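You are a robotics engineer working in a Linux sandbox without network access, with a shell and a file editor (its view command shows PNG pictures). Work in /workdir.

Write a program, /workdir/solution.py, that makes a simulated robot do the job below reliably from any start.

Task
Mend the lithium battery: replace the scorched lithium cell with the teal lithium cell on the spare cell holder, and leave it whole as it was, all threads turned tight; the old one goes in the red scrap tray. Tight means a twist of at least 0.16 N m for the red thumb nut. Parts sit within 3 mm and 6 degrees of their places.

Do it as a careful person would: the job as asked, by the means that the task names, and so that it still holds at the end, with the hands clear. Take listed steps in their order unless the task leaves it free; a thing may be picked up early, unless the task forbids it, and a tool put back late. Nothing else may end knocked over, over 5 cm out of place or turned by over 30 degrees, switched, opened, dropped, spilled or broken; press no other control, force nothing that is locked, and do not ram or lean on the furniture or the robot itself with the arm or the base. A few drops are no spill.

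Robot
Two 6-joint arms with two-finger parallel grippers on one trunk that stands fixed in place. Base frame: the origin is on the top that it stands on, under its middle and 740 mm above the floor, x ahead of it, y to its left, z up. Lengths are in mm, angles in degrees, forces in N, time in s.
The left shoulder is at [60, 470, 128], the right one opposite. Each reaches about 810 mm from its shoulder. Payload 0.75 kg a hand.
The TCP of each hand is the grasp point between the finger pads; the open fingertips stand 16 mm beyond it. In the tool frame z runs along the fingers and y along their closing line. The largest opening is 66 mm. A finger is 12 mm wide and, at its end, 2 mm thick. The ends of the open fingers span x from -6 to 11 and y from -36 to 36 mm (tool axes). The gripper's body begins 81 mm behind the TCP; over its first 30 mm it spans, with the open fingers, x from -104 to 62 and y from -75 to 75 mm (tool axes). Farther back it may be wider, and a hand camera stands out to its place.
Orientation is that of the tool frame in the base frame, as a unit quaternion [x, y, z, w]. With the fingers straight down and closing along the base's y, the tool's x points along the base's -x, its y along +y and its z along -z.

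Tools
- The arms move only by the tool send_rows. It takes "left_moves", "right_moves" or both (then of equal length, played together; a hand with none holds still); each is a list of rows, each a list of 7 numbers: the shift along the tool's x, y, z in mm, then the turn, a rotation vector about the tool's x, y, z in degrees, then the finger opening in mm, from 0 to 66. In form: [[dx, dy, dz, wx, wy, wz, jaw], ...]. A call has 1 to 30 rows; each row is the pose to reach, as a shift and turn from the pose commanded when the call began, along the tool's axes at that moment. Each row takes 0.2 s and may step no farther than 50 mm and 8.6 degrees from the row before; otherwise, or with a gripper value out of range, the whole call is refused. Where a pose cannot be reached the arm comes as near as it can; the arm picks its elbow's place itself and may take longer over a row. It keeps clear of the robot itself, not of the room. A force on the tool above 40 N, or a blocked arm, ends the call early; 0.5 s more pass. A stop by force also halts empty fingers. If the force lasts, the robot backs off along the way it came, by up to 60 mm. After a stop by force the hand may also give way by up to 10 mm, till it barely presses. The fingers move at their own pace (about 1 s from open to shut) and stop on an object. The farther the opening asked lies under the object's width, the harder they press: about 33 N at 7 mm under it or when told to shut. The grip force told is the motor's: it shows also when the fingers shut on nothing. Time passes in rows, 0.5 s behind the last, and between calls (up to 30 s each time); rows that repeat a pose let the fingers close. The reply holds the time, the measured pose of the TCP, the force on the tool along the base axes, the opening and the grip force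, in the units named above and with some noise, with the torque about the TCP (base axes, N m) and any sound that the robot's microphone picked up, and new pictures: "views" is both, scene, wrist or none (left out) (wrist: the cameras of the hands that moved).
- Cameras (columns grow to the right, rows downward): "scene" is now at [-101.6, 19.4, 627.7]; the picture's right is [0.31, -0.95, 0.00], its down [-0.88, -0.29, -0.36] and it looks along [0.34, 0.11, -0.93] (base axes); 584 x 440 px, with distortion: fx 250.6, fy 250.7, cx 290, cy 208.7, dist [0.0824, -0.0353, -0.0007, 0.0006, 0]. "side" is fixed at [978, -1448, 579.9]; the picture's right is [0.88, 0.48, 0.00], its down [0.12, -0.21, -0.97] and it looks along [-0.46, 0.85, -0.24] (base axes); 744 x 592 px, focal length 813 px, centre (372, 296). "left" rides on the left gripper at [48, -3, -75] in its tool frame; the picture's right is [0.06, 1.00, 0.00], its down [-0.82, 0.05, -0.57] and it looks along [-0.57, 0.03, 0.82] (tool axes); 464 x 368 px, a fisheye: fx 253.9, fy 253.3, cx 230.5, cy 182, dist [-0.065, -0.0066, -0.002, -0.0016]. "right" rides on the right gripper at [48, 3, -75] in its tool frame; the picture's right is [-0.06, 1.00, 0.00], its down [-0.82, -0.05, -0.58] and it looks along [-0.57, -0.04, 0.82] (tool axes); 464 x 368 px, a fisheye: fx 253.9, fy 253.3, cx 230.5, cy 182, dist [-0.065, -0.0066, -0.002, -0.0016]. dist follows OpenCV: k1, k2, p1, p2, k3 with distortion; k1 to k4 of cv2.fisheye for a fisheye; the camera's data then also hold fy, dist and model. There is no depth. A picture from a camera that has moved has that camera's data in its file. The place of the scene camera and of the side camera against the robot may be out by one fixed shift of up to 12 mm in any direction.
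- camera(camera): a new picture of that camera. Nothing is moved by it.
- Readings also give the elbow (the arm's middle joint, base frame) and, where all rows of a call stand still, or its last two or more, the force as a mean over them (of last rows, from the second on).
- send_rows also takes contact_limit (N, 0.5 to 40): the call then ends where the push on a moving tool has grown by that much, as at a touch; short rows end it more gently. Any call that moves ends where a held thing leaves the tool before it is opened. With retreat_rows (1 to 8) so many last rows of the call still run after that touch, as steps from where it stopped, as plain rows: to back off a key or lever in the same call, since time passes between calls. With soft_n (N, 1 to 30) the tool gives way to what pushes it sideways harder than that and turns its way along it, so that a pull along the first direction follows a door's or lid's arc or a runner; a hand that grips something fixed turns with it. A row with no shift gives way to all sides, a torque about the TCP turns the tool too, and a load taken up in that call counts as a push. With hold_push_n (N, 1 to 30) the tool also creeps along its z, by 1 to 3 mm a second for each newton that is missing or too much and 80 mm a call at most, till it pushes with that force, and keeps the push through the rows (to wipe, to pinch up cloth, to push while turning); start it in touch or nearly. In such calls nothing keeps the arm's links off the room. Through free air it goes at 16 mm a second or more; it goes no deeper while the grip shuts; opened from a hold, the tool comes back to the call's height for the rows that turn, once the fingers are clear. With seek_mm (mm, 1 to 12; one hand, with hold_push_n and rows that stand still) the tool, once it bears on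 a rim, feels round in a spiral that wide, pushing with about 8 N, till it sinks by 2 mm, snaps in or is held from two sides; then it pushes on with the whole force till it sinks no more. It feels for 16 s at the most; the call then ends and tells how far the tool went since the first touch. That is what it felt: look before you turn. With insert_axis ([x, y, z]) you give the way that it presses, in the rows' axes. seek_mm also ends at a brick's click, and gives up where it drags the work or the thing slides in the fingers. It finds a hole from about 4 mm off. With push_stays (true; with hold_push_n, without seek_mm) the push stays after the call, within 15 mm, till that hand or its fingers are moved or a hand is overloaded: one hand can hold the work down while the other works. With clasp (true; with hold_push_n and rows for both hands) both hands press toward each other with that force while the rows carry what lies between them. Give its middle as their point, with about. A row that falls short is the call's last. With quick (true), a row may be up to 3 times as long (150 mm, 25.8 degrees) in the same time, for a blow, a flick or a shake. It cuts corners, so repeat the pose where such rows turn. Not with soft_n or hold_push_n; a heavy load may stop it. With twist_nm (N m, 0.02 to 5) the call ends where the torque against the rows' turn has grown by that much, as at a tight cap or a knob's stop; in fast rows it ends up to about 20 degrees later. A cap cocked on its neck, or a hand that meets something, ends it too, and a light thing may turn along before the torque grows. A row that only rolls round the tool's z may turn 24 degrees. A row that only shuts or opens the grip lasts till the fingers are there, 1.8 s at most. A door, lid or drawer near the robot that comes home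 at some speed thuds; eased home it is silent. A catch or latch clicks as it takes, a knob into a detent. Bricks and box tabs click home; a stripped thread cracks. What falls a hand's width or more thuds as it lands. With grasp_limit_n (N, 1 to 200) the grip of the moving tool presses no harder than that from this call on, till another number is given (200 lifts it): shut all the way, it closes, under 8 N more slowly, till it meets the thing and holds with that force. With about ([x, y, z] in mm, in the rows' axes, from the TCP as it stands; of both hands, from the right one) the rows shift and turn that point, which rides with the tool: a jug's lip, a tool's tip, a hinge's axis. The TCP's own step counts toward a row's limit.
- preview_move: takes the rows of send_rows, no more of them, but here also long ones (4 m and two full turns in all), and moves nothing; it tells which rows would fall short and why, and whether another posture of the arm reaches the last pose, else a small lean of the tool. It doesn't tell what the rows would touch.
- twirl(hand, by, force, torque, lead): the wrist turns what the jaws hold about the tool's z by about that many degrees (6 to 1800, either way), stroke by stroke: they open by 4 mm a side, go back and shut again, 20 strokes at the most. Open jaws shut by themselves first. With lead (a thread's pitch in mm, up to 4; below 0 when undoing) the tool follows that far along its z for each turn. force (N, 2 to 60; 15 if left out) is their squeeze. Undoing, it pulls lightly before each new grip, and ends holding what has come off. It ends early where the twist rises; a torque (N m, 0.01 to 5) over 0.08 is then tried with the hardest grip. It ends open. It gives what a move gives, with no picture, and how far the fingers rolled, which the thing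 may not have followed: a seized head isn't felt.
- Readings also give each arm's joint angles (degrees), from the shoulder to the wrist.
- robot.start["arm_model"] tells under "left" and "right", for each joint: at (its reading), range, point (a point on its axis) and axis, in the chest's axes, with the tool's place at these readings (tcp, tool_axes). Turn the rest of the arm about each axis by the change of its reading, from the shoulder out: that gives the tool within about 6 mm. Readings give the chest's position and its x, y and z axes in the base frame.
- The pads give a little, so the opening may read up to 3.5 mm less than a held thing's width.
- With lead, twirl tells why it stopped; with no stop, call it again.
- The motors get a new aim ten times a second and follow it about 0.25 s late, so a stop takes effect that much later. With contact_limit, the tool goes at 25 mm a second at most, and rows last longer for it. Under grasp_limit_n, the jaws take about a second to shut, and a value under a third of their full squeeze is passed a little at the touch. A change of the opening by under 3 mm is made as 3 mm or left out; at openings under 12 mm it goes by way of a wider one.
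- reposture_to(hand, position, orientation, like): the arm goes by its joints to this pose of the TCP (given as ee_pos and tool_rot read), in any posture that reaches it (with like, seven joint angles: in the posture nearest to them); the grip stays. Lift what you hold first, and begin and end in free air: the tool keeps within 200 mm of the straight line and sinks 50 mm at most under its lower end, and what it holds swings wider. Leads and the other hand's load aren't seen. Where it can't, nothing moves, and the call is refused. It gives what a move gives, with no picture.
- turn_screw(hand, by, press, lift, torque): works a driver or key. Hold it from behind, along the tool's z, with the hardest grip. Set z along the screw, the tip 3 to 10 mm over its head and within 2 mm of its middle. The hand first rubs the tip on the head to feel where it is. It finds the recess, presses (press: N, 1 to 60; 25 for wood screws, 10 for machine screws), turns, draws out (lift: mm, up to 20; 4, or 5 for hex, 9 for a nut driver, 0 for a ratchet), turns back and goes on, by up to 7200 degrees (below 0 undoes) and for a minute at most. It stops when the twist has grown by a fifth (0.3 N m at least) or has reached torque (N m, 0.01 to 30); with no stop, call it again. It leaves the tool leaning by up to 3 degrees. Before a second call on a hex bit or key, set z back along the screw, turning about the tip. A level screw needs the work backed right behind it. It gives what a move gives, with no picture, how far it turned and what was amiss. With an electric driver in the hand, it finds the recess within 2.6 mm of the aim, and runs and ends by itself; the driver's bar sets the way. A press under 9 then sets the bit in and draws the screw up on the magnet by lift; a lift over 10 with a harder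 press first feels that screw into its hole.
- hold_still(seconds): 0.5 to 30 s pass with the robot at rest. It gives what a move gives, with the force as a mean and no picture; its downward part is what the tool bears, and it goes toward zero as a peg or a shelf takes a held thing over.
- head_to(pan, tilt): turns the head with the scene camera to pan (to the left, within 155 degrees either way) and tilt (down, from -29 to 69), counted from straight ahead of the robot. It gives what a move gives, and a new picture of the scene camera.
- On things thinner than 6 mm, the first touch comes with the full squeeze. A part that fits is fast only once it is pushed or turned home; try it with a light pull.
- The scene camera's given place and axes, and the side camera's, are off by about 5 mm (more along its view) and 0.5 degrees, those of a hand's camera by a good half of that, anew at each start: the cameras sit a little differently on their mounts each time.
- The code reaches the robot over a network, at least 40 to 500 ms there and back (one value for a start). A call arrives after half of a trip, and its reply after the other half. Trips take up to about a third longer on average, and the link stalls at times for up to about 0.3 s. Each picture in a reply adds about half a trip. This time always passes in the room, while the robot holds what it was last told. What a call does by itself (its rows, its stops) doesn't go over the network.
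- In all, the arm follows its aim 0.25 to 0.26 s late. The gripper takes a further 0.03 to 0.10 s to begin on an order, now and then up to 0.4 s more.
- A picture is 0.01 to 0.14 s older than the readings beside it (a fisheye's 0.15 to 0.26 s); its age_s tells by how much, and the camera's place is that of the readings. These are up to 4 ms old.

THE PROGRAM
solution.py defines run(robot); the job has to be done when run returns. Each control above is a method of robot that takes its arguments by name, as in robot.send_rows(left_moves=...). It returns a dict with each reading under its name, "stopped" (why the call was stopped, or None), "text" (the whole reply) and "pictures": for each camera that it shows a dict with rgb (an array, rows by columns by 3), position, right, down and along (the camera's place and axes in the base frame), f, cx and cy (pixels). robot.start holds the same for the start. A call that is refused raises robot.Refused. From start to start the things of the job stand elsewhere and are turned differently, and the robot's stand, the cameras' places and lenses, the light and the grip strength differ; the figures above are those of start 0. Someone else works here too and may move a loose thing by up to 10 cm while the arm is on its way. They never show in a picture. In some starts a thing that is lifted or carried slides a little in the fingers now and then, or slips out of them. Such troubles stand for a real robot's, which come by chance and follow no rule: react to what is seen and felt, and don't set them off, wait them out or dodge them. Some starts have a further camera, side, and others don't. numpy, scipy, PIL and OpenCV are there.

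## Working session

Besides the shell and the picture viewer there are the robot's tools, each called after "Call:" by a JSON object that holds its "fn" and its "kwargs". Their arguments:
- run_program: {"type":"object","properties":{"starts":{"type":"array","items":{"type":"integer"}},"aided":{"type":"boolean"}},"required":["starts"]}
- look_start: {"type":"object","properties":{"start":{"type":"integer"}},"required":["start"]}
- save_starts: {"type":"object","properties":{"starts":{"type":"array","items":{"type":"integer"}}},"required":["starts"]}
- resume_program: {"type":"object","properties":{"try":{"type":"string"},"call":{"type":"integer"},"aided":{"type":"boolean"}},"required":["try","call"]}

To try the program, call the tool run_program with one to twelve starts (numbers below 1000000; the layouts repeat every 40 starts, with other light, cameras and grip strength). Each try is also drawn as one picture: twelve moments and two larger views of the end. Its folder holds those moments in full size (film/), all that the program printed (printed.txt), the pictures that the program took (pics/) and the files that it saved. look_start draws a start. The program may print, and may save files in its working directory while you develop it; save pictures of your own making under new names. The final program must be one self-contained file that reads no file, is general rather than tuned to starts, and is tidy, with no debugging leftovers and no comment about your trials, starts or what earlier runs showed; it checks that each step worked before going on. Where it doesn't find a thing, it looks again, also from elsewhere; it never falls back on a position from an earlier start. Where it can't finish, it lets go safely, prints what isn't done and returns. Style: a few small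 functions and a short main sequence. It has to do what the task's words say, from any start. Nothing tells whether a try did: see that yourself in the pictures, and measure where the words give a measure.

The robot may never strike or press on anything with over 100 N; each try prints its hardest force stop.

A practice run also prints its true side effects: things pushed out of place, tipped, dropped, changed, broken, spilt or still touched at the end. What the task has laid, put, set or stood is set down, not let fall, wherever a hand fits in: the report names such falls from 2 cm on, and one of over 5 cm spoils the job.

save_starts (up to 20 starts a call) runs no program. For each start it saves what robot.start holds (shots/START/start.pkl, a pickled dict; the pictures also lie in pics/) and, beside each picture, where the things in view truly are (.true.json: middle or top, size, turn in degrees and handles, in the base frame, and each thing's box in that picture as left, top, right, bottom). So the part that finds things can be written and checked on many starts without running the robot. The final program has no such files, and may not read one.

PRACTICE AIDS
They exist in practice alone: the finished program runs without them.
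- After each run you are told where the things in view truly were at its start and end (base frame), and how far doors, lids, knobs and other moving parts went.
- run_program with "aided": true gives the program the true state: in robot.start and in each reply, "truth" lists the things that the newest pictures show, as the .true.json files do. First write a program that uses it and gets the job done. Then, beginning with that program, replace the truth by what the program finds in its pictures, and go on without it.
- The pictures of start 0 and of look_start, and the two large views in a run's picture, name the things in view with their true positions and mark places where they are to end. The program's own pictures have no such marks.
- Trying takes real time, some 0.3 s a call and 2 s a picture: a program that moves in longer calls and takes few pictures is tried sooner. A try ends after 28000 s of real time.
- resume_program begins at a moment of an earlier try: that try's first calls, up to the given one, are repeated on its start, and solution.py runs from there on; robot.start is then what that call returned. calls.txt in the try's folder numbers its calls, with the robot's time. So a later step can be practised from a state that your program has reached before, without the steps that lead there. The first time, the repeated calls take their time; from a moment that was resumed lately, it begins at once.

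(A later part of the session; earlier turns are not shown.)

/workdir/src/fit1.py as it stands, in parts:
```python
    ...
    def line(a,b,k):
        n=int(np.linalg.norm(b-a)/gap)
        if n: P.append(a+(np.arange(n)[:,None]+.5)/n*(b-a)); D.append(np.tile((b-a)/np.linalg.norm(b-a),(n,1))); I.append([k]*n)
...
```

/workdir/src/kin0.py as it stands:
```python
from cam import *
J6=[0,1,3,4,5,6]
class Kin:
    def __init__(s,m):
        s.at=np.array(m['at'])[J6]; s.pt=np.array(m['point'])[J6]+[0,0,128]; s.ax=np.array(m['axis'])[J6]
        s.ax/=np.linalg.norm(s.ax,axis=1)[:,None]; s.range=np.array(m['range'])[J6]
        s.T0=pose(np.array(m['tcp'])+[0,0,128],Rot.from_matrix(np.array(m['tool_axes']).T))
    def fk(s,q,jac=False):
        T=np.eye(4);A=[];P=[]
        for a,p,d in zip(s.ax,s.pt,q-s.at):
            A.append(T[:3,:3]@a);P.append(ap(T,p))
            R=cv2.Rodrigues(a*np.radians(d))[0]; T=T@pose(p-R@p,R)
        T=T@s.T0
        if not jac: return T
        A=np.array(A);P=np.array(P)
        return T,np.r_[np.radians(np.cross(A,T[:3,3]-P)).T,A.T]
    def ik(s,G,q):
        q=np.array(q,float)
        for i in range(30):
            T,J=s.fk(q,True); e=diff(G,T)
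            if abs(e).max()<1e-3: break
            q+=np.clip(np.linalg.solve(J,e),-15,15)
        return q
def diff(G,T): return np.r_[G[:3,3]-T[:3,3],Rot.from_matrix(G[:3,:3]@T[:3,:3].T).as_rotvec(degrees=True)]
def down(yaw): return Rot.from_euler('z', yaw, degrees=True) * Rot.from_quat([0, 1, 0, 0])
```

```bash
cd /workdir; head -97 runs/005_start9/printed.txt; sed -n 97,106p runs/005_start9/printed.txt
```

```text
hold [ 0.8  -4.8  -2.3  -0.97 -0.38  0.02] [ 0.02  0.19 -0.68  0.75 -0.24 -0.11]
hold [ 0.3  -3.8  -2.2  -0.97 -0.38  0.13] [-0.12  0.06 -0.51  0.75 -0.29 -0.14]
hold [ 0.4  -3.5  -2.   -0.97 -0.38  0.13] [-0.13  0.01 -0.41  0.75 -0.34 -0.15]
hold [ 0.8  -3.1  -1.8  -0.97 -0.38  0.13] [-0.1  -0.08 -0.27  0.75 -0.39 -0.11]
hold [ 0.9  -2.9  -1.7  -0.83 -0.46  0.13] [-0.1  -0.01 -0.33  0.77 -0.24 -0.13]
hold [ 0.9  -2.6  -1.5  -0.83 -0.46  0.13] [-0.12 -0.05 -0.24  0.76 -0.29 -0.15]
mode 0 dq [-0.25 -0.18 -0.44  0.76  0.04 -0.27]
    [ 0.12 -2.3  -3.22 -0.97 -0.38  0.13] lag [-0.25 -0.21 -0.38  0.75 -0.14 -0.27] e [-0.25 -0.21 -0.38  0.75 -0.14 -0.27]
    [-0.88 -0.3  -1.42 -0.44 -0.12  0.13] lag [-0.53 -0.38 -0.47  1.04 -0.25 -0.47] e [-0.28 -0.17 -0.08  0.29 -0.11 -0.2 ]
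    [-0.18  0.1  -1.22 -0.06  0.22 -0.34] lag [-0.46 -0.51 -0.54  0.85 -0.18 -0.71] e [ 0.07 -0.14 -0.07 -0.18  0.07 -0.24]
    [ 0.72  0.3  -1.12 -0.14  0.08 -0.2 ] lag [-0.36 -0.76 -0.46  0.83 -0.17 -0.81] e [ 0.1  -0.25  0.08 -0.02  0.01 -0.1 ]
mode 0 dq [-0.6  -1.56  0.94 -0.02  0.46 -0.8 ]
    [ 0.93  2.94 -7.52 -1.11 -0.3  -0.09] lag [-0.48 -1.41  0.18  0.73  0.33 -0.71] e [-0.48 -1.41  0.18  0.73  0.33 -0.71]
    [ 0.13 -0.66 -1.02 -0.33 -0.09  0.38] lag [-0.54 -1.51  0.1   0.96  0.25 -0.44] e [-0.06 -0.1  -0.08  0.22 -0.08  0.28]
    [-0.57 -1.06 -1.12 -0.39  0.13  0.27] lag [-0.58 -1.59 -0.02  1.    0.05 -0.22] e [-0.04 -0.08 -0.13  0.04 -0.2   0.22]
    [-0.77 -1.46  0.08 -0.14  0.08  0.02] lag [-0.59 -1.39 -0.25  0.98 -0.1  -0.2 ] e [-0.01  0.2  -0.22 -0.02 -0.14  0.01]
mode 0 dq [ 0.38  2.48 -1.44 -0.02 -1.19  0.4 ]
    [-1.11 -5.24 -1.19 -0.77 -0.21 -0.09] lag [-0.1   0.52 -0.85  0.51 -0.29 -0.3 ] e [-0.1   0.52 -0.85  0.51 -0.29 -0.3 ]
    [ 0.79  0.36 -1.29 -0.24 -0.42 -0.2 ] lag [-0.28  0.31 -0.86  1.01 -0.13 -0.79] e [-0.18 -0.2  -0.01  0.49  0.16 -0.48]
    [-1.01  1.56 -0.29  0.11  0.03  0.27] lag [-0.5   0.17 -0.75  0.93 -0.01 -0.71] e [-0.21 -0.14  0.11 -0.07  0.12  0.07]
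    [ 0.39  0.96 -0.09 -0.03  0.11  0.27] lag [-0.45 -0.06 -0.48  0.84 -0.12 -0.38] e [ 0.04 -0.24  0.27 -0.09 -0.1   0.33]
mode 0 dq [ 2.78 -4.03  4.17 -0.09 -0.22  3.07]
    [ 2.08  0.55 -7.52 -1.53 -0.05 -0.09] lag [-0.06 -1.44  0.16  0.61 -0.13 -0.29] e [-0.06 -1.44  0.16  0.61 -0.13 -0.29]
    [ 0.38 -0.45 -1.42 -0.38 -0.34  0.02] lag [-0.25 -1.59  0.06  1.08 -0.11 -0.55] e [-0.18 -0.15 -0.1   0.46  0.02 -0.26]
    [-1.02 -0.15  0.18 -0.08 -0.14 -0.09] lag [-0.49 -1.5  -0.    1.24 -0.16 -0.92] e [-0.25  0.08 -0.06  0.16 -0.05 -0.38]
    [-1.62 -0.25  0.68  0.22  0.06  0.49] lag [-0.66 -1.21 -0.2   1.1  -0.07 -0.57] e [-0.16  0.29 -0.2  -0.14  0.09  0.36]
mode 0 dq [-1.49  2.77 -2.21 -0.14 -0.37 -0.97]
    [-3.02 -4.94 -2.16 -0.97 -0.38  0.02] lag [-0.57  0.48 -0.99  0.73 -0.24 -0.71] e [-0.57  0.48 -0.99  0.73 -0.24 -0.71]
    [ 0.68  0.26 -0.46 -0.24 -0.42  0.13] lag [-0.76  0.33 -0.91  1.22 -0.24 -0.87] e [-0.19 -0.15  0.09  0.49  0.   -0.17]
    [ 1.08  1.06 -0.06 -0.08 -0.14  0.02] lag [-0.75  0.06 -0.6   1.39 -0.3  -0.89] e [ 0.   -0.27  0.31  0.16 -0.06 -0.01]
    [0.98 1.36 0.04 0.11 0.03 0.02] lag [-0.65 -0.18 -0.31  1.31 -0.26 -0.75] e [ 0.1  -0.24  0.29 -0.07  0.04  0.14]
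mode 0 dq [ 0.24 -1.75  2.25 -0.07 -0.41  0.27]
    [ 1.98  0.76 -7.96 -1.53 -0.05  0.02] lag [-0.11 -1.5   0.18  0.65 -0.07 -0.24] e [-0.11 -1.5   0.18  0.65 -0.07 -0.24]
    [ 0.58 -0.54 -0.36 -0.24 -0.42  0.02] lag [-0.27 -1.51  0.11  1.14 -0.06 -0.49] e [-0.16 -0.01 -0.06  0.49  0.   -0.25]
    [-1.52 -0.04  0.04  0.02  0.36  0.02] lag [-0.3  -1.47  0.08  0.79 -0.18 -0.43] e [-0.03  0.04 -0.04 -0.35 -0.12  0.06]
    [-0.42 -0.14  0.04  0.19  0.17  0.02] lag [-0.22 -1.34 -0.06  0.55 -0.06 -0.28] e [ 0.08  0.13 -0.14 -0.24  0.12  0.15]
mode 1 dq [-1.05  2.74 -4.06 -0.24  1.43 -0.98]
    [-0.33 -2.43 -6.21 -1.22 -0.33  0.02] lag [-0.44  0.41 -1.04  0.7   0.34 -0.63] e [-0.34 -0.44 -0.69  0.8   0.14 -0.48]
    [ 0.27 -1.83 -5.61 -1.33 -0.36  0.02] lag [-0.43 -1.47 -0.71  0.97  0.1  -0.63] e [-0.33 -0.62 -0.36  0.87 -0.1  -0.48]
    [ 0.67 -0.53 -4.11 -1.05 -0.52  0.02] lag [-0.47 -1.45 -0.44  1.01 -0.27 -0.69] e [-0.37 -0.6  -0.09  0.91 -0.07 -0.54]
    [ 0.67 -0.33 -3.81 -0.97 -0.38  0.02] lag [-0.39 -1.46 -0.32  0.84 -0.26 -0.57] e [-0.29 -0.61 -0.02  0.74 -0.11 -0.42]
mode 1 dq [-4.05 -1.46 -0.1   0.74  0.83 -4.18]
    [-0.7   0.98 -3.37 -0.86 -0.35  0.02] lag [-0.67 -1.46 -0.29  0.81  0.14 -0.84] e [-0.57 -0.61  0.06  0.71 -0.06 -0.69]
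    [ 0.   -0.62 -3.67 -0.72 -0.43  0.02] lag [-0.46 -1.16 -0.14  0.82  0.09 -0.62] e [-0.36 -0.31 -0.35  0.72  0.22 -0.47]
    [ 0.   -1.32 -3.57 -0.97 -0.38  0.02] lag [-0.44 -1.2  -0.64  0.89  0.15 -0.62] e [-0.34 -0.35 -0.29  0.79 -0.05 -0.47]
    [ 0.   -1.22 -3.27 -0.86 -0.35  0.02] lag [-0.41 -1.15 -0.63  0.81 -0.13 -0.57] e [-0.31 -0.3  -0.28  0.71 -0.02 -0.42]
mode 1 dq [ 3.04  0.25  0.52  0.71 -1.38  2.93]
    [ 1.89 -1.78 -4.47 -1.08 -0.41 -0.09] lag [ 0.04  0.31  0.12  0.93 -0.25 -0.18] e [-0.06 -0.54 -0.23  0.83 -0.05 -0.33]
    [ 0.99 -1.08 -5.27 -1.11 -0.3  -0.2 ] lag [-0.25 -1.52 -0.58  0.83 -0.09 -0.7 ] e [-0.19 -0.67 -0.23  0.73  0.01 -0.55]
    [ 0.99 -0.88 -4.97 -0.97 -0.38 -0.2 ] lag [-0.31 -1.44 -0.62  0.85  0.14 -0.72] e [-0.21 -0.59 -0.27  0.75  0.13 -0.57]
    [ 1.09 -1.28 -4.47 -1.11 -0.3  -0.2 ] lag [-0.26 -1.46 -0.49  0.83  0.06 -0.67] e [-0.16 -0.61 -0.14  0.73 -0.14 -0.52]
mode 1 dq [ 1.91 -3.22  1.82  0.73  0.5   1.55]
    [ 1.03 -0.33 -4.8  -1.19 -0.44 -0.2 ] lag [-0.22 -1.65  0.33  0.96  0.08 -0.54] e [-0.32 -0.8  -0.02  0.86 -0.12 -0.69]
    [ 0.83  0.47 -4.3  -0.83 -0.46 -0.2 ] lag [-0.43 -1.53 -0.14  0.84 -0.06 -0.83] e [-0.33 -0.68 -0.06  0.74  0.14 -0.68]
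    [ 0.93 -0.03 -3.9  -0.97 -0.38 -0.09] lag [-0.37 -1.54 -0.18  0.82  0.1  -0.66] e [-0.27 -0.69  0.03  0.72 -0.1  -0.51]
    [ 0.83 -0.53 -3.9  -0.97 -0.38 -0.09] lag [-0.35 -1.45  0.02  0.82 -0.28 -0.64] e [-0.25 -0.6  -0.08  0.72 -0.08 -0.49]
mode 1 dq [-1.52  1.36 -1.63  0.72 -0.5  -1.76]
    [-1.37 -2.17 -5.42 -1.25 -0.22 -0.09] lag [-0.56  0.42 -0.91  0.79 -0.28 -0.85] e [-0.46 -0.43 -0.56  0.69 -0.08 -0.7 ]
    [ 0.33 -0.67 -4.22 -1.   -0.27 -0.09] lag [-0.37 -1.44 -0.48  0.75 -0.25 -0.65] e [-0.27 -0.59 -0.13  0.65 -0.1  -0.5 ]
    [ 0.53 -0.47 -3.72 -0.86 -0.35 -0.09] lag [-0.36 -1.37 -0.47  0.77 -0.21 -0.64] e [-0.26 -0.52 -0.12  0.67 -0.02 -0.49]
    [ 0.73 -0.57 -3.32 -0.86 -0.35 -0.2 ] lag [-0.33 -1.35 -0.41  0.77 -0.13 -0.72] e [-0.23 -0.5  -0.06  0.67 -0.09 -0.57]
mode 1 dq [-1.63  0.77 -2.71  0.67  1.28 -1.97]
    [-0.61 -2.22 -6.13 -1.28 -0.1  -0.09] lag [-0.39  0.34 -0.93  0.73  0.17 -0.65] e [-0.29 -0.51 -0.58  0.63 -0.03 -0.5 ]
    [-0.01 -1.42 -5.53 -1.25 -0.22 -0.09] lag [-0.41 -1.48 -0.68  0.82 -0.15 -0.68] e [-0.31 -0.63 -0.33  0.72 -0.1  -0.53]
    [ 0.09 -1.22 -5.13 -1.25 -0.22 -0.09] lag [-0.4  -1.5  -0.57  0.82 -0.37 -0.68] e [-0.3  -0.65 -0.22  0.72 -0.18 -0.53]
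    [ 0.19 -1.12 -4.63 -1.11 -0.3  -0.09] lag [-0.41 -1.4  -0.59  0.84 -0.3  -0.68] e [-0.31 -0.55 -0.24  0.74 -0.1  -0.53]
mode 2 dq [ 0.95 -1.81  1.85  0.74 -0.92  0.73]
    [-0.34  0.99 -0.75 -0.19 -0.17 -0.09] lag [-0.18 -1.64  0.38  1.07 -0.3  -0.28] e [-0.25 -0.24  0.14  0.24 -0.01 -0.39]
    [-0.84  0.79 -0.55 -0.08 -0.14 -0.09] lag [-0.45 -1.75  0.4   1.24 -0.08 -0.67] e [-0.27 -0.1   0.02  0.16  0.07 -0.39]
    [-1.74 -0.21  0.75  0.35  0.45 -0.09] lag [-0.38 -1.47  0.01  0.67  0.19 -0.59] e [ 0.07  0.28 -0.19 -0.56  0.05  0.08]
    [ 0.66 -1.41 -3.25 -1.   -0.27 -0.2 ] lag [-0.1   0.15 -0.35  0.58 -0.16 -0.4 ] e [-0.17 -0.45 -0.11  0.65 -0.26 -0.5 ]
mode 2 dq [-5.15 -2.17 -2.04  0.64  3.4  -5.48]
    [-2.1  -0.11 -7.51 -1.59  0.17  0.13] lag [-0.75 -1.55 -0.71  1.17 -0.03 -1.  ] e [-0.65 -0.95 -0.36  0.59 -0.17 -0.6 ]
    [ 0.1  -1.01  0.09 -0.03  0.11  0.13] lag [-0.61 -1.44 -0.82  1.09 -0.22 -0.71] e [ 0.14  0.11 -0.11 -0.08 -0.08  0.28]
    [ 0.9  -0.11 -0.61 -0.4  -0.7   0.13] lag [-0.26  0.5  -0.84  0.75 -0.14 -0.2 ] e [-0.33 -0.09 -0.02  0.82  0.08 -0.31]
    [-0.9   1.09 -1.01 -0.19 -0.17  0.13] lag [-0.62 -0.78 -0.4   0.99  0.22 -0.46] e [-0.36 -0.18  0.01  0.24  0.08 -0.26]
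mode 2 dq [ 3.9   2.5   1.11  0.25 -3.7   4.  ]
    [-2.14 -0.34 -1.69 -0.17  0.19 -0.2 ] lag [-0.16  0.6  -0.09  0.88 -0.04 -0.31] e [-0.23  0.01 -0.34 -0.11  0.1  -0.42]
    [-0.04 -2.44 -3.09 -1.19 -0.44  0.16] lag [-0.51  0.02 -0.52  0.83 -0.22 -0.67] e [-0.34 -0.28 -0.27  0.9  -0.36 -0.36]
    [-0.24 -1.04 -2.89 -0.5   0.1   0.16] lag [-0.54 -0.83 -0.8   0.94 -0.2  -0.56] e [-0.03 -0.23 -0.28  0.11  0.02  0.11]
    [-0.24 -0.14 -1.89 -0.14  0.08 -0.2 ] lag [-0.28 -0.96 -1.01  0.92  0.08 -0.11] e [-0.02 -0.13 -0.21 -0.02  0.18 -0.22]
mode 2 dq [ 2.47  1.83 -8.11 -0.02  6.12  2.27]
    [-0.39  0.73 -2.1  -0.22 -0.06  0.02] lag [-0.1   0.34 -1.1   0.6   0.3  -0.06] e [-0.17 -0.26 -0.09  0.14  0.16 -0.17]
    [-0.89  1.13 -1.1  -0.33 -0.09  0.02] lag [-0.41 -0.93 -0.89  0.8   0.16 -0.41] e [-0.3  -0.34  0.2   0.2  -0.14 -0.3 ]
    [ 0.21  0.13 -3.6  -0.33 -0.09  0.13] lag [-0.49 -1.21 -0.1   1.01  0.21 -0.39] e [-0.09 -0.28 -0.34  0.21  0.35  0.02]
    [-0.39 -1.27 -3.8  -0.75  0.15 -0.2 ] lag [-0.55 -1.53 -0.59  1.14  0.11 -0.47] e [-0.06 -0.32 -0.34  0.13 -0.1  -0.27]
mode 2 dq [-2.64 -1.91  7.07  0.13 -5.91 -2.86]
    [-0.9   0.35  0.33 -0.11 -0.03 -0.2 ] lag [-0.75 -1.57  0.35  1.21 -0.3  -0.88] e [-0.2  -0.04  0.11  0.07 -0.16 -0.41]
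    [-0.3   0.15 -0.27  0.05  0.25 -0.2 ] lag [-0.66 -0.83  0.36  0.96 -0.31 -0.95] e [ 0.09 -0.05  0.   -0.25 -0.01 -0.07]
    [ 1.1  -0.65 -0.17 -0.21 -0.53  0.38] lag [-0.05 -0.38  0.1   0.51 -0.09 -0.8 ] e [-0.12  0.04 -0.08  0.58  0.07  0.15]
    [-0.6  -0.05 -0.47 -0.16 -0.28 -0.09] lag [-0.34 -0.18 -0.35  0.84  0.2  -0.32] e [-0.27  0.01 -0.11  0.33  0.06 -0.42]
mode 2 dq [ 3.05 -2.63  1.31  0.33  1.28  2.89]
    [-0.68  1.77 -5.85 -0.86  0.12 -0.2 ] lag [-0.25 -1.6   0.28  1.03  0.32 -0.45] e [-0.32 -1.    0.03  0.19  0.12 -0.55]
    [-3.08 -0.93 -0.35 -0.45  0.35 -0.09] lag [-0.57 -1.6   0.07  0.85 -0.16 -0.84] e [-0.33 -0.   -0.07 -0.18 -0.48 -0.39]
    [ 1.92 -1.73 -0.05 -0.46 -0.48  0.38] lag [-0.53 -0.8  -0.26  0.55 -0.41 -0.52] e [ 0.05  0.   -0.01  0.62 -0.25  0.32]
    [ 1.12 -0.43 -0.25 -0.02 -0.36 -0.34] lag [-0.26 -0.34 -0.25  0.91 -0.24 -0.3 ] e [-0.    0.06 -0.12  0.35  0.17 -0.4 ]
hold [ 0.7   3.9  -1.4   0.94 -0.02  0.34] [ 0.1   0.09 -0.4   0.21 -0.61 -0.24]
hold [ 0.7   3.9  -1.4   0.94 -0.02  0.34] [ 0.1   0.09 -0.4   0.21 -0.61 -0.24]
hold [ 0.8   2.1  -1.5   0.55 -0.15  0.2 ] [ 0.04  0.02 -0.31  0.26 -0.22 -0.17]
hold [ 0.9   1.7  -1.5   0.41 -0.23  0.2 ] [ 0.02  0.04 -0.35  0.31 -0.05 -0.19]
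hold [ 1.    1.6  -1.3   0.41 -0.23  0.2 ] [ 0.03  0.02 -0.27  0.31 -0.1  -0.18]
hold [ 0.9   1.5  -1.3   0.41 -0.23  0.2 ] [ 0.02  0.   -0.25  0.31 -0.11 -0.19]
hold [ 0.9   1.3  -1.3   0.41 -0.23  0.2 ] [ 0.01 -0.04 -0.2   0.31 -0.12 -0.2 ]
mode 0 dq [ 0.48 -0.46  0.17  0.31 -0.06  0.27]
    [ 2.17 -0.59 -2.59  0.3  -0.2  -0.13] lag [ 0.15 -0.4   0.08  0.26  0.07  0.27] e [ 0.15 -0.4   0.08  0.26  0.07  0.27]
    [-0.23 -0.49 -2.49  0.55 -0.15 -0.13] lag [-0.02 -0.86  0.26  0.51 -0.16  0.23] e [-0.16 -0.46  0.18  0.26 -0.23 -0.04]
    [-0.93 -1.29 -2.99  0.33 -0.09  0.34] lag [-0.24 -1.31  0.33  0.67 -0.09 -0.34] e [-0.23 -0.45  0.07  0.15  0.07 -0.57]
```

```bash
cd /workdir; cat > ana6.py <<'E'
import sys; sys.path[:0]=['src','.']
from kin0 import *
log,notes=pickle.load(open('runs/005_start9/log.pkl','rb'))
print(np.diff([l[2]['time'] for l in log])[:30])
for side in ('right','left'):
    N=[n for n in notes if n[1]==side][:-1]; t=np.array([log[n[0]][2]['time'] for n in N]); qc=np.array([n[2] for n in N]); q=np.array([n[3] for n in N])
    for j in range(6):
        def pred(v):
            b,c,k,a=v; e=qc[1:,j]+c-q[:-1,j]; dt=np.diff(t)
            over=e-np.clip(e,-b,b); ep=qc[:-1,j]+c-q[:-1,j]
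            return q[:-1,j]+a*over+k*np.clip(e,-b,b)-q[1:,j]
        r=min((least_squares(pred,[b,np.mean(q[:,j]-qc[:,j]),.1,1],loss='soft_l1',f_scale=.1) for b in (.1,.3,.8)),key=lambda r:r.cost)
        print(side,j,r.x,'rms %.3f'%np.sqrt(np.mean(r.fun**2)),'ac %.2f'%np.corrcoef(r.fun[1:],r.fun[:-1])[0,1])
import matplotlib
E
python3 ana6.py; python3 - <<'E'
import sys; sys.path[:0]=['/workdir/src']
from kin0 import *
log,notes=pickle.load(open('/workdir/runs/005_start9/log.pkl','rb'))
img=np.full((900,1500,3),255,np.uint8)
for k,side in enumerate(('right','left')):
  N=[n for n in notes if n[1]==side][:-1]; qc=np.array([n[2] for n in N]); q=np.array([n[3] for n in N])
  for j in range(6):
    e=qc[1:,j]-q[:-1,j]; y=qc[1:,j]-q[1:,j]; c=np.median(y); ox,oy=250+500*(j%3),225+450*(j//3)
    cv2.line(img,(ox-240,oy),(ox+240,oy),(200,200,200));cv2.line(img,(ox,oy-220),(ox,oy+220),(200,200,200));cv2.line(img,(ox-100,oy+200),(ox+100,oy-200),(200,200,200))
    for a,b in zip(e-c,y-c): cv2.circle(img,(int(ox+np.clip(a,-2.9,2.9)*80),int(oy-b*160)),3,(255*k,0,255-255*k),-1)
cv2.imwrite('/workdir/v/m.png',img)
E
```

```text
[3.3 1.1 1.  1.  1.  1.1 1.  1.  1.  1.  1.  1.1 1.  1.  1.  1.  1.  1.1 1.  1.  1.1 1.  1.  1.  1.1 1.  1.  1.  1.  1. ]
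right 0 [0.25 0.36 0.22 0.97] rms 0.081 ac 0.25
right 1 [0.89 0.6  0.03 0.93] rms 0.095 ac -0.16
right 2 [0.8  0.34 0.33 0.97] rms 0.102 ac 0.14
right 3 [ 0.4  -0.84  0.46  1.02] rms 0.112 ac 0.13
right 4 [0.28 0.06 0.32 0.99] rms 0.124 ac 0.04
right 5 [0.29 0.49 0.16 0.99] rms 0.126 ac 0.07
left 0 [0.37 0.19 0.29 1.04] rms 0.078 ac 0.13
left 1 [1.23 0.87 0.05 0.98] rms 0.095 ac -0.12
left 2 [0.69 0.15 0.28 0.97] rms 0.132 ac 0.13
left 3 [ 0.27 -0.53  0.49  0.84] rms 0.118 ac -0.15
left 4 [0.42 0.04 0.43 0.96] rms 0.150 ac 0.02
left 5 [0.48 0.22 0.37 1.05] rms 0.158 ac -0.03Traceback (most recent call last):
  File "/workdir/ana6.py", line 14, in <module>
    import matplotlib
ModuleNotFoundError: No module named 'matplotlib'
```

View /workdir/v/m.png

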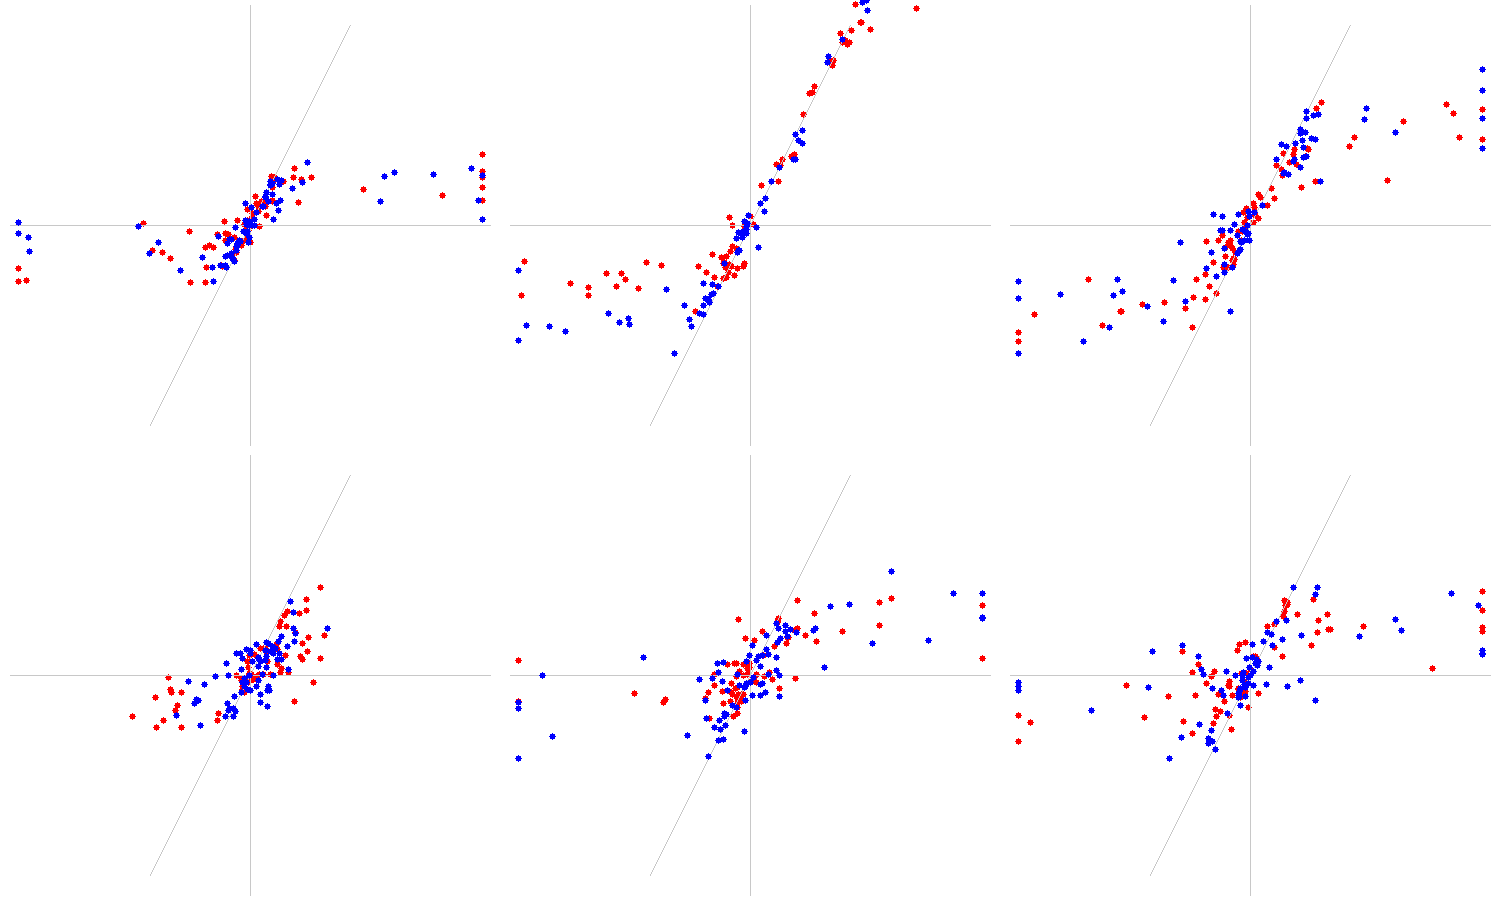

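```bash
cd /workdir && ls -la && ls src runs && wc -l src/*.py && cat src/cam.py src/kin0.py src/fit0.py
```

```text
total 84
drwxr-xr-x  8 agent agent 4096 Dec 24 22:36 .
drwxr-xr-x 22 root  root  4096 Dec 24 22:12 ..
-rw-r--r--  1 agent agent 1428 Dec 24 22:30 ana1.py
-rw-r--r--  1 agent agent 1256 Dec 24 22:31 ana2.py
-rw-r--r--  1 agent agent  776 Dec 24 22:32 ana3.py
-rw-r--r--  1 agent agent  843 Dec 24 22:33 ana4.py
-rw-r--r--  1 agent agent 1131 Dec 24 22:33 ana5.py
-rw-r--r--  1 agent agent  841 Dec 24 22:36 ana6.py
-rw-r--r--  1 agent agent 1745 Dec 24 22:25 calfing.py
-rw-r--r--  1 agent agent 2374 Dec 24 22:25 calfing2.py
-rw-r--r--  1 agent agent  205 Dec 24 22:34 mk.py
-rw-r--r--  1 agent agent  793 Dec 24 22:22 mont.py
drwxr-xr-x  2 agent agent 4096 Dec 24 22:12 pics
drwxr-xr-x  6 agent agent 4096 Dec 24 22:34 runs
drwxr-xr-x 42 agent agent 4096 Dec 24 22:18 shots
-rw-r--r--  1 agent agent 1096 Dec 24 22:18 showtruth.py
-rw-r--r--  1 agent agent 6323 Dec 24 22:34 solution.py
drwxr-xr-x  2 agent agent 4096 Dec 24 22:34 src
drwxr-xr-x  3 agent agent 4096 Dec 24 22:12 start0
drwxr-xr-x  2 agent agent 4096 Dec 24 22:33 v
runs:
003_start2
004_start18
004_start7
005_start9

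src:
base0.py
bundle.py
cam.py
exp2.py
fit0.py
fit1.py
kin0.py
rec.py
   39 src/base0.py
   28 src/bundle.py
   45 src/cam.py
   28 src/exp2.py
   20 src/fit0.py
   80 src/fit1.py
   25 src/kin0.py
   27 src/rec.py
  292 total
import numpy as np, cv2, pickle, json
from scipy.spatial.transform import Rotation as Rot
from scipy.optimize import least_squares
from scipy.ndimage import map_coordinates
np.set_printoptions(precision=2, suppress=True, linewidth=200)
def pose(p=(0,0,0), R=None):
    T=np.eye(4); T[:3,3]=p
    if R is not None: T[:3,:3]=R.as_matrix() if isinstance(R,Rot) else R
    return T
def inv(T): return pose(-T[:3,:3].T@T[:3,3],T[:3,:3].T)
def ap(T,P): return np.asarray(P,float)@T[:3,:3].T+T[:3,3]
def ex(v): return pose(v[:3],Rot.from_rotvec(v[3:],degrees=True))
def lg(T): return np.r_[T[:3,3],Rot.from_matrix(T[:3,:3]).as_rotvec(degrees=True)]
def flat(x,y,yaw,z=0): return pose([x,y,z],Rot.from_euler('z',yaw,degrees=True))
def campose(pic): return pose(pic['position'],Rot.from_matrix(np.c_[pic['right'],pic['down'],pic['along']]))
def proj(pic,P):
    P=np.asarray(P,float); d=pic.get('dist',np.zeros(5))
    if pic.get('model')=='fisheye':
        r=np.hypot(P[...,0],P[...,1])+1e-9; t=np.arctan2(r,P[...,2]); t2=t*t
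        s=t*(1+t2*(d[0]+t2*(d[1]+t2*(d[2]+t2*d[3]))))/r
        x,y=P[...,0]*s,P[...,1]*s
    else:
        a,b=P[...,0]/P[...,2],P[...,1]/P[...,2]; r2=a*a+b*b; s=1+r2*(d[0]+r2*(d[1]+r2*d[4]))
        x,y=a*s+2*d[2]*a*b+d[3]*(r2+2*a*a),b*s+d[2]*(r2+2*b*b)+2*d[3]*a*b
    return np.stack([pic['f']*x+pic['cx'],pic.get('fy',pic['f'])*y+pic['cy']],-1)
def rays(pic,uv):
    uv=np.asarray(uv,float).reshape(-1,1,2); K=np.array([[pic['f'],0,pic['cx']],[0,pic.get('fy',pic['f']),pic['cy']],[0,0,1]])
    d=np.array(pic.get('dist',np.zeros(5)),float)
    n=(cv2.fisheye.undistortPoints(uv,K,d) if pic.get('model')=='fisheye' else cv2.undistortPoints(uv,K,d)).reshape(-1,2)
    v=np.c_[n,np.ones(len(n))]; return v/np.linalg.norm(v,axis=1)[:,None]
def rect(a,b,z,n=30):
    c=np.array([[-a,-b,z],[a,-b,z],[a,b,z],[-a,b,z],[-a,-b,z]],float)
    return np.vstack([np.linspace(c[i],c[i+1],n) for i in range(4)])
def circ(x,y,z,r,n=40):
    t=np.linspace(0,2*np.pi,n); return np.c_[x+r*np.cos(t),y+r*np.sin(t),np.full(n,z)]
def draw(pic,TC,polys,s=2,col=(0,255,255),img=None):
    if img is None: img=cv2.resize(pic['rgb'][:,:,::-1],None,fx=s,fy=s,interpolation=cv2.INTER_CUBIC)
    for P in polys:
        uv=(proj(pic,ap(TC,P))+.5)*s-.5
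        cv2.polylines(img,[np.round(uv*16).astype(np.int32)],False,col,1,cv2.LINE_AA,4)
    return img
def ortho(pic,TC,z,xr,yr,s=6):
    X,Y=np.meshgrid(np.arange(xr[0],xr[1],1/s),np.arange(yr[1],yr[0],-1/s))
    uv=proj(pic,ap(TC,np.stack([X,Y,np.full_like(X,z)],-1))).astype(np.float32)
    return cv2.remap(pic['rgb'][:,:,::-1],uv[...,0],uv[...,1],cv2.INTER_CUBIC)
from cam import *
J6=[0,1,3,4,5,6]
class Kin:
    def __init__(s,m):
        s.at=np.array(m['at'])[J6]; s.pt=np.array(m['point'])[J6]+[0,0,128]; s.ax=np.array(m['axis'])[J6]
        s.ax/=np.linalg.norm(s.ax,axis=1)[:,None]; s.range=np.array(m['range'])[J6]
        s.T0=pose(np.array(m['tcp'])+[0,0,128],Rot.from_matrix(np.array(m['tool_axes']).T))
    def fk(s,q,jac=False):
        T=np.eye(4);A=[];P=[]
        for a,p,d in zip(s.ax,s.pt,q-s.at):
            A.append(T[:3,:3]@a);P.append(ap(T,p))
            R=cv2.Rodrigues(a*np.radians(d))[0]; T=T@pose(p-R@p,R)
        T=T@s.T0
        if not jac: return T
        A=np.array(A);P=np.array(P)
        return T,np.r_[np.radians(np.cross(A,T[:3,3]-P)).T,A.T]
    def ik(s,G,q):
        q=np.array(q,float)
        for i in range(30):
            T,J=s.fk(q,True); e=diff(G,T)
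            if abs(e).max()<1e-3: break
            q+=np.clip(np.linalg.solve(J,e),-15,15)
        return q
def diff(G,T): return np.r_[G[:3,3]-T[:3,3],Rot.from_matrix(G[:3,:3]@T[:3,:3].T).as_rotvec(degrees=True)]
def down(yaw): return Rot.from_euler('z', yaw, degrees=True) * Rot.from_quat([0, 1, 0, 0])
from cam import *
def prep(pic):
    if 'img' not in pic:
        pic['img']=cv2.GaussianBlur(pic['rgb'].astype(np.float32),(0,0),0.7)
    return pic['img']
def look(img,uv):
    s=uv.shape[:-1]; m=uv.reshape(s[0],-1,2).astype(np.float32)
    return cv2.remap(img,m,None,cv2.INTER_CUBIC,borderMode=cv2.BORDER_REPLICATE).reshape(*s,-1)
def normals(pic,T,P,D):
    uv=proj(pic,ap(T,P)); t=proj(pic,ap(T,P+0.1*D))-uv
    t/=np.linalg.norm(t,axis=1)[:,None]+1e-12
    return uv,np.c_[-t[:,1],t[:,0]]
def snap(pic,uv,n,want,reach):
    s=np.arange(-reach-.5,reach+1,.5)
    v=np.einsum('nsc,nc->ns',look(prep(pic),uv[:,None]+n[:,None]*s[:,None]),want)
    g=v[:,2:]-v[:,:-2]; s=s[1:-1]
    peak=(g[:,1:-1]>=g[:,2:])&(g[:,1:-1]>=g[:,:-2])
    i=np.argmax(g[:,1:-1]*peak*np.exp(-.5*(s[1:-1]/reach)**2),1)+1; r=np.arange(len(g))
    a,b,c=g[r,i-1],g[r,i],g[r,i+1]
    return s[i]+.25*np.clip((a-c)/np.minimum(a-2*b+c,-1e-6),-2,2), b*peak[r,i-1]
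```

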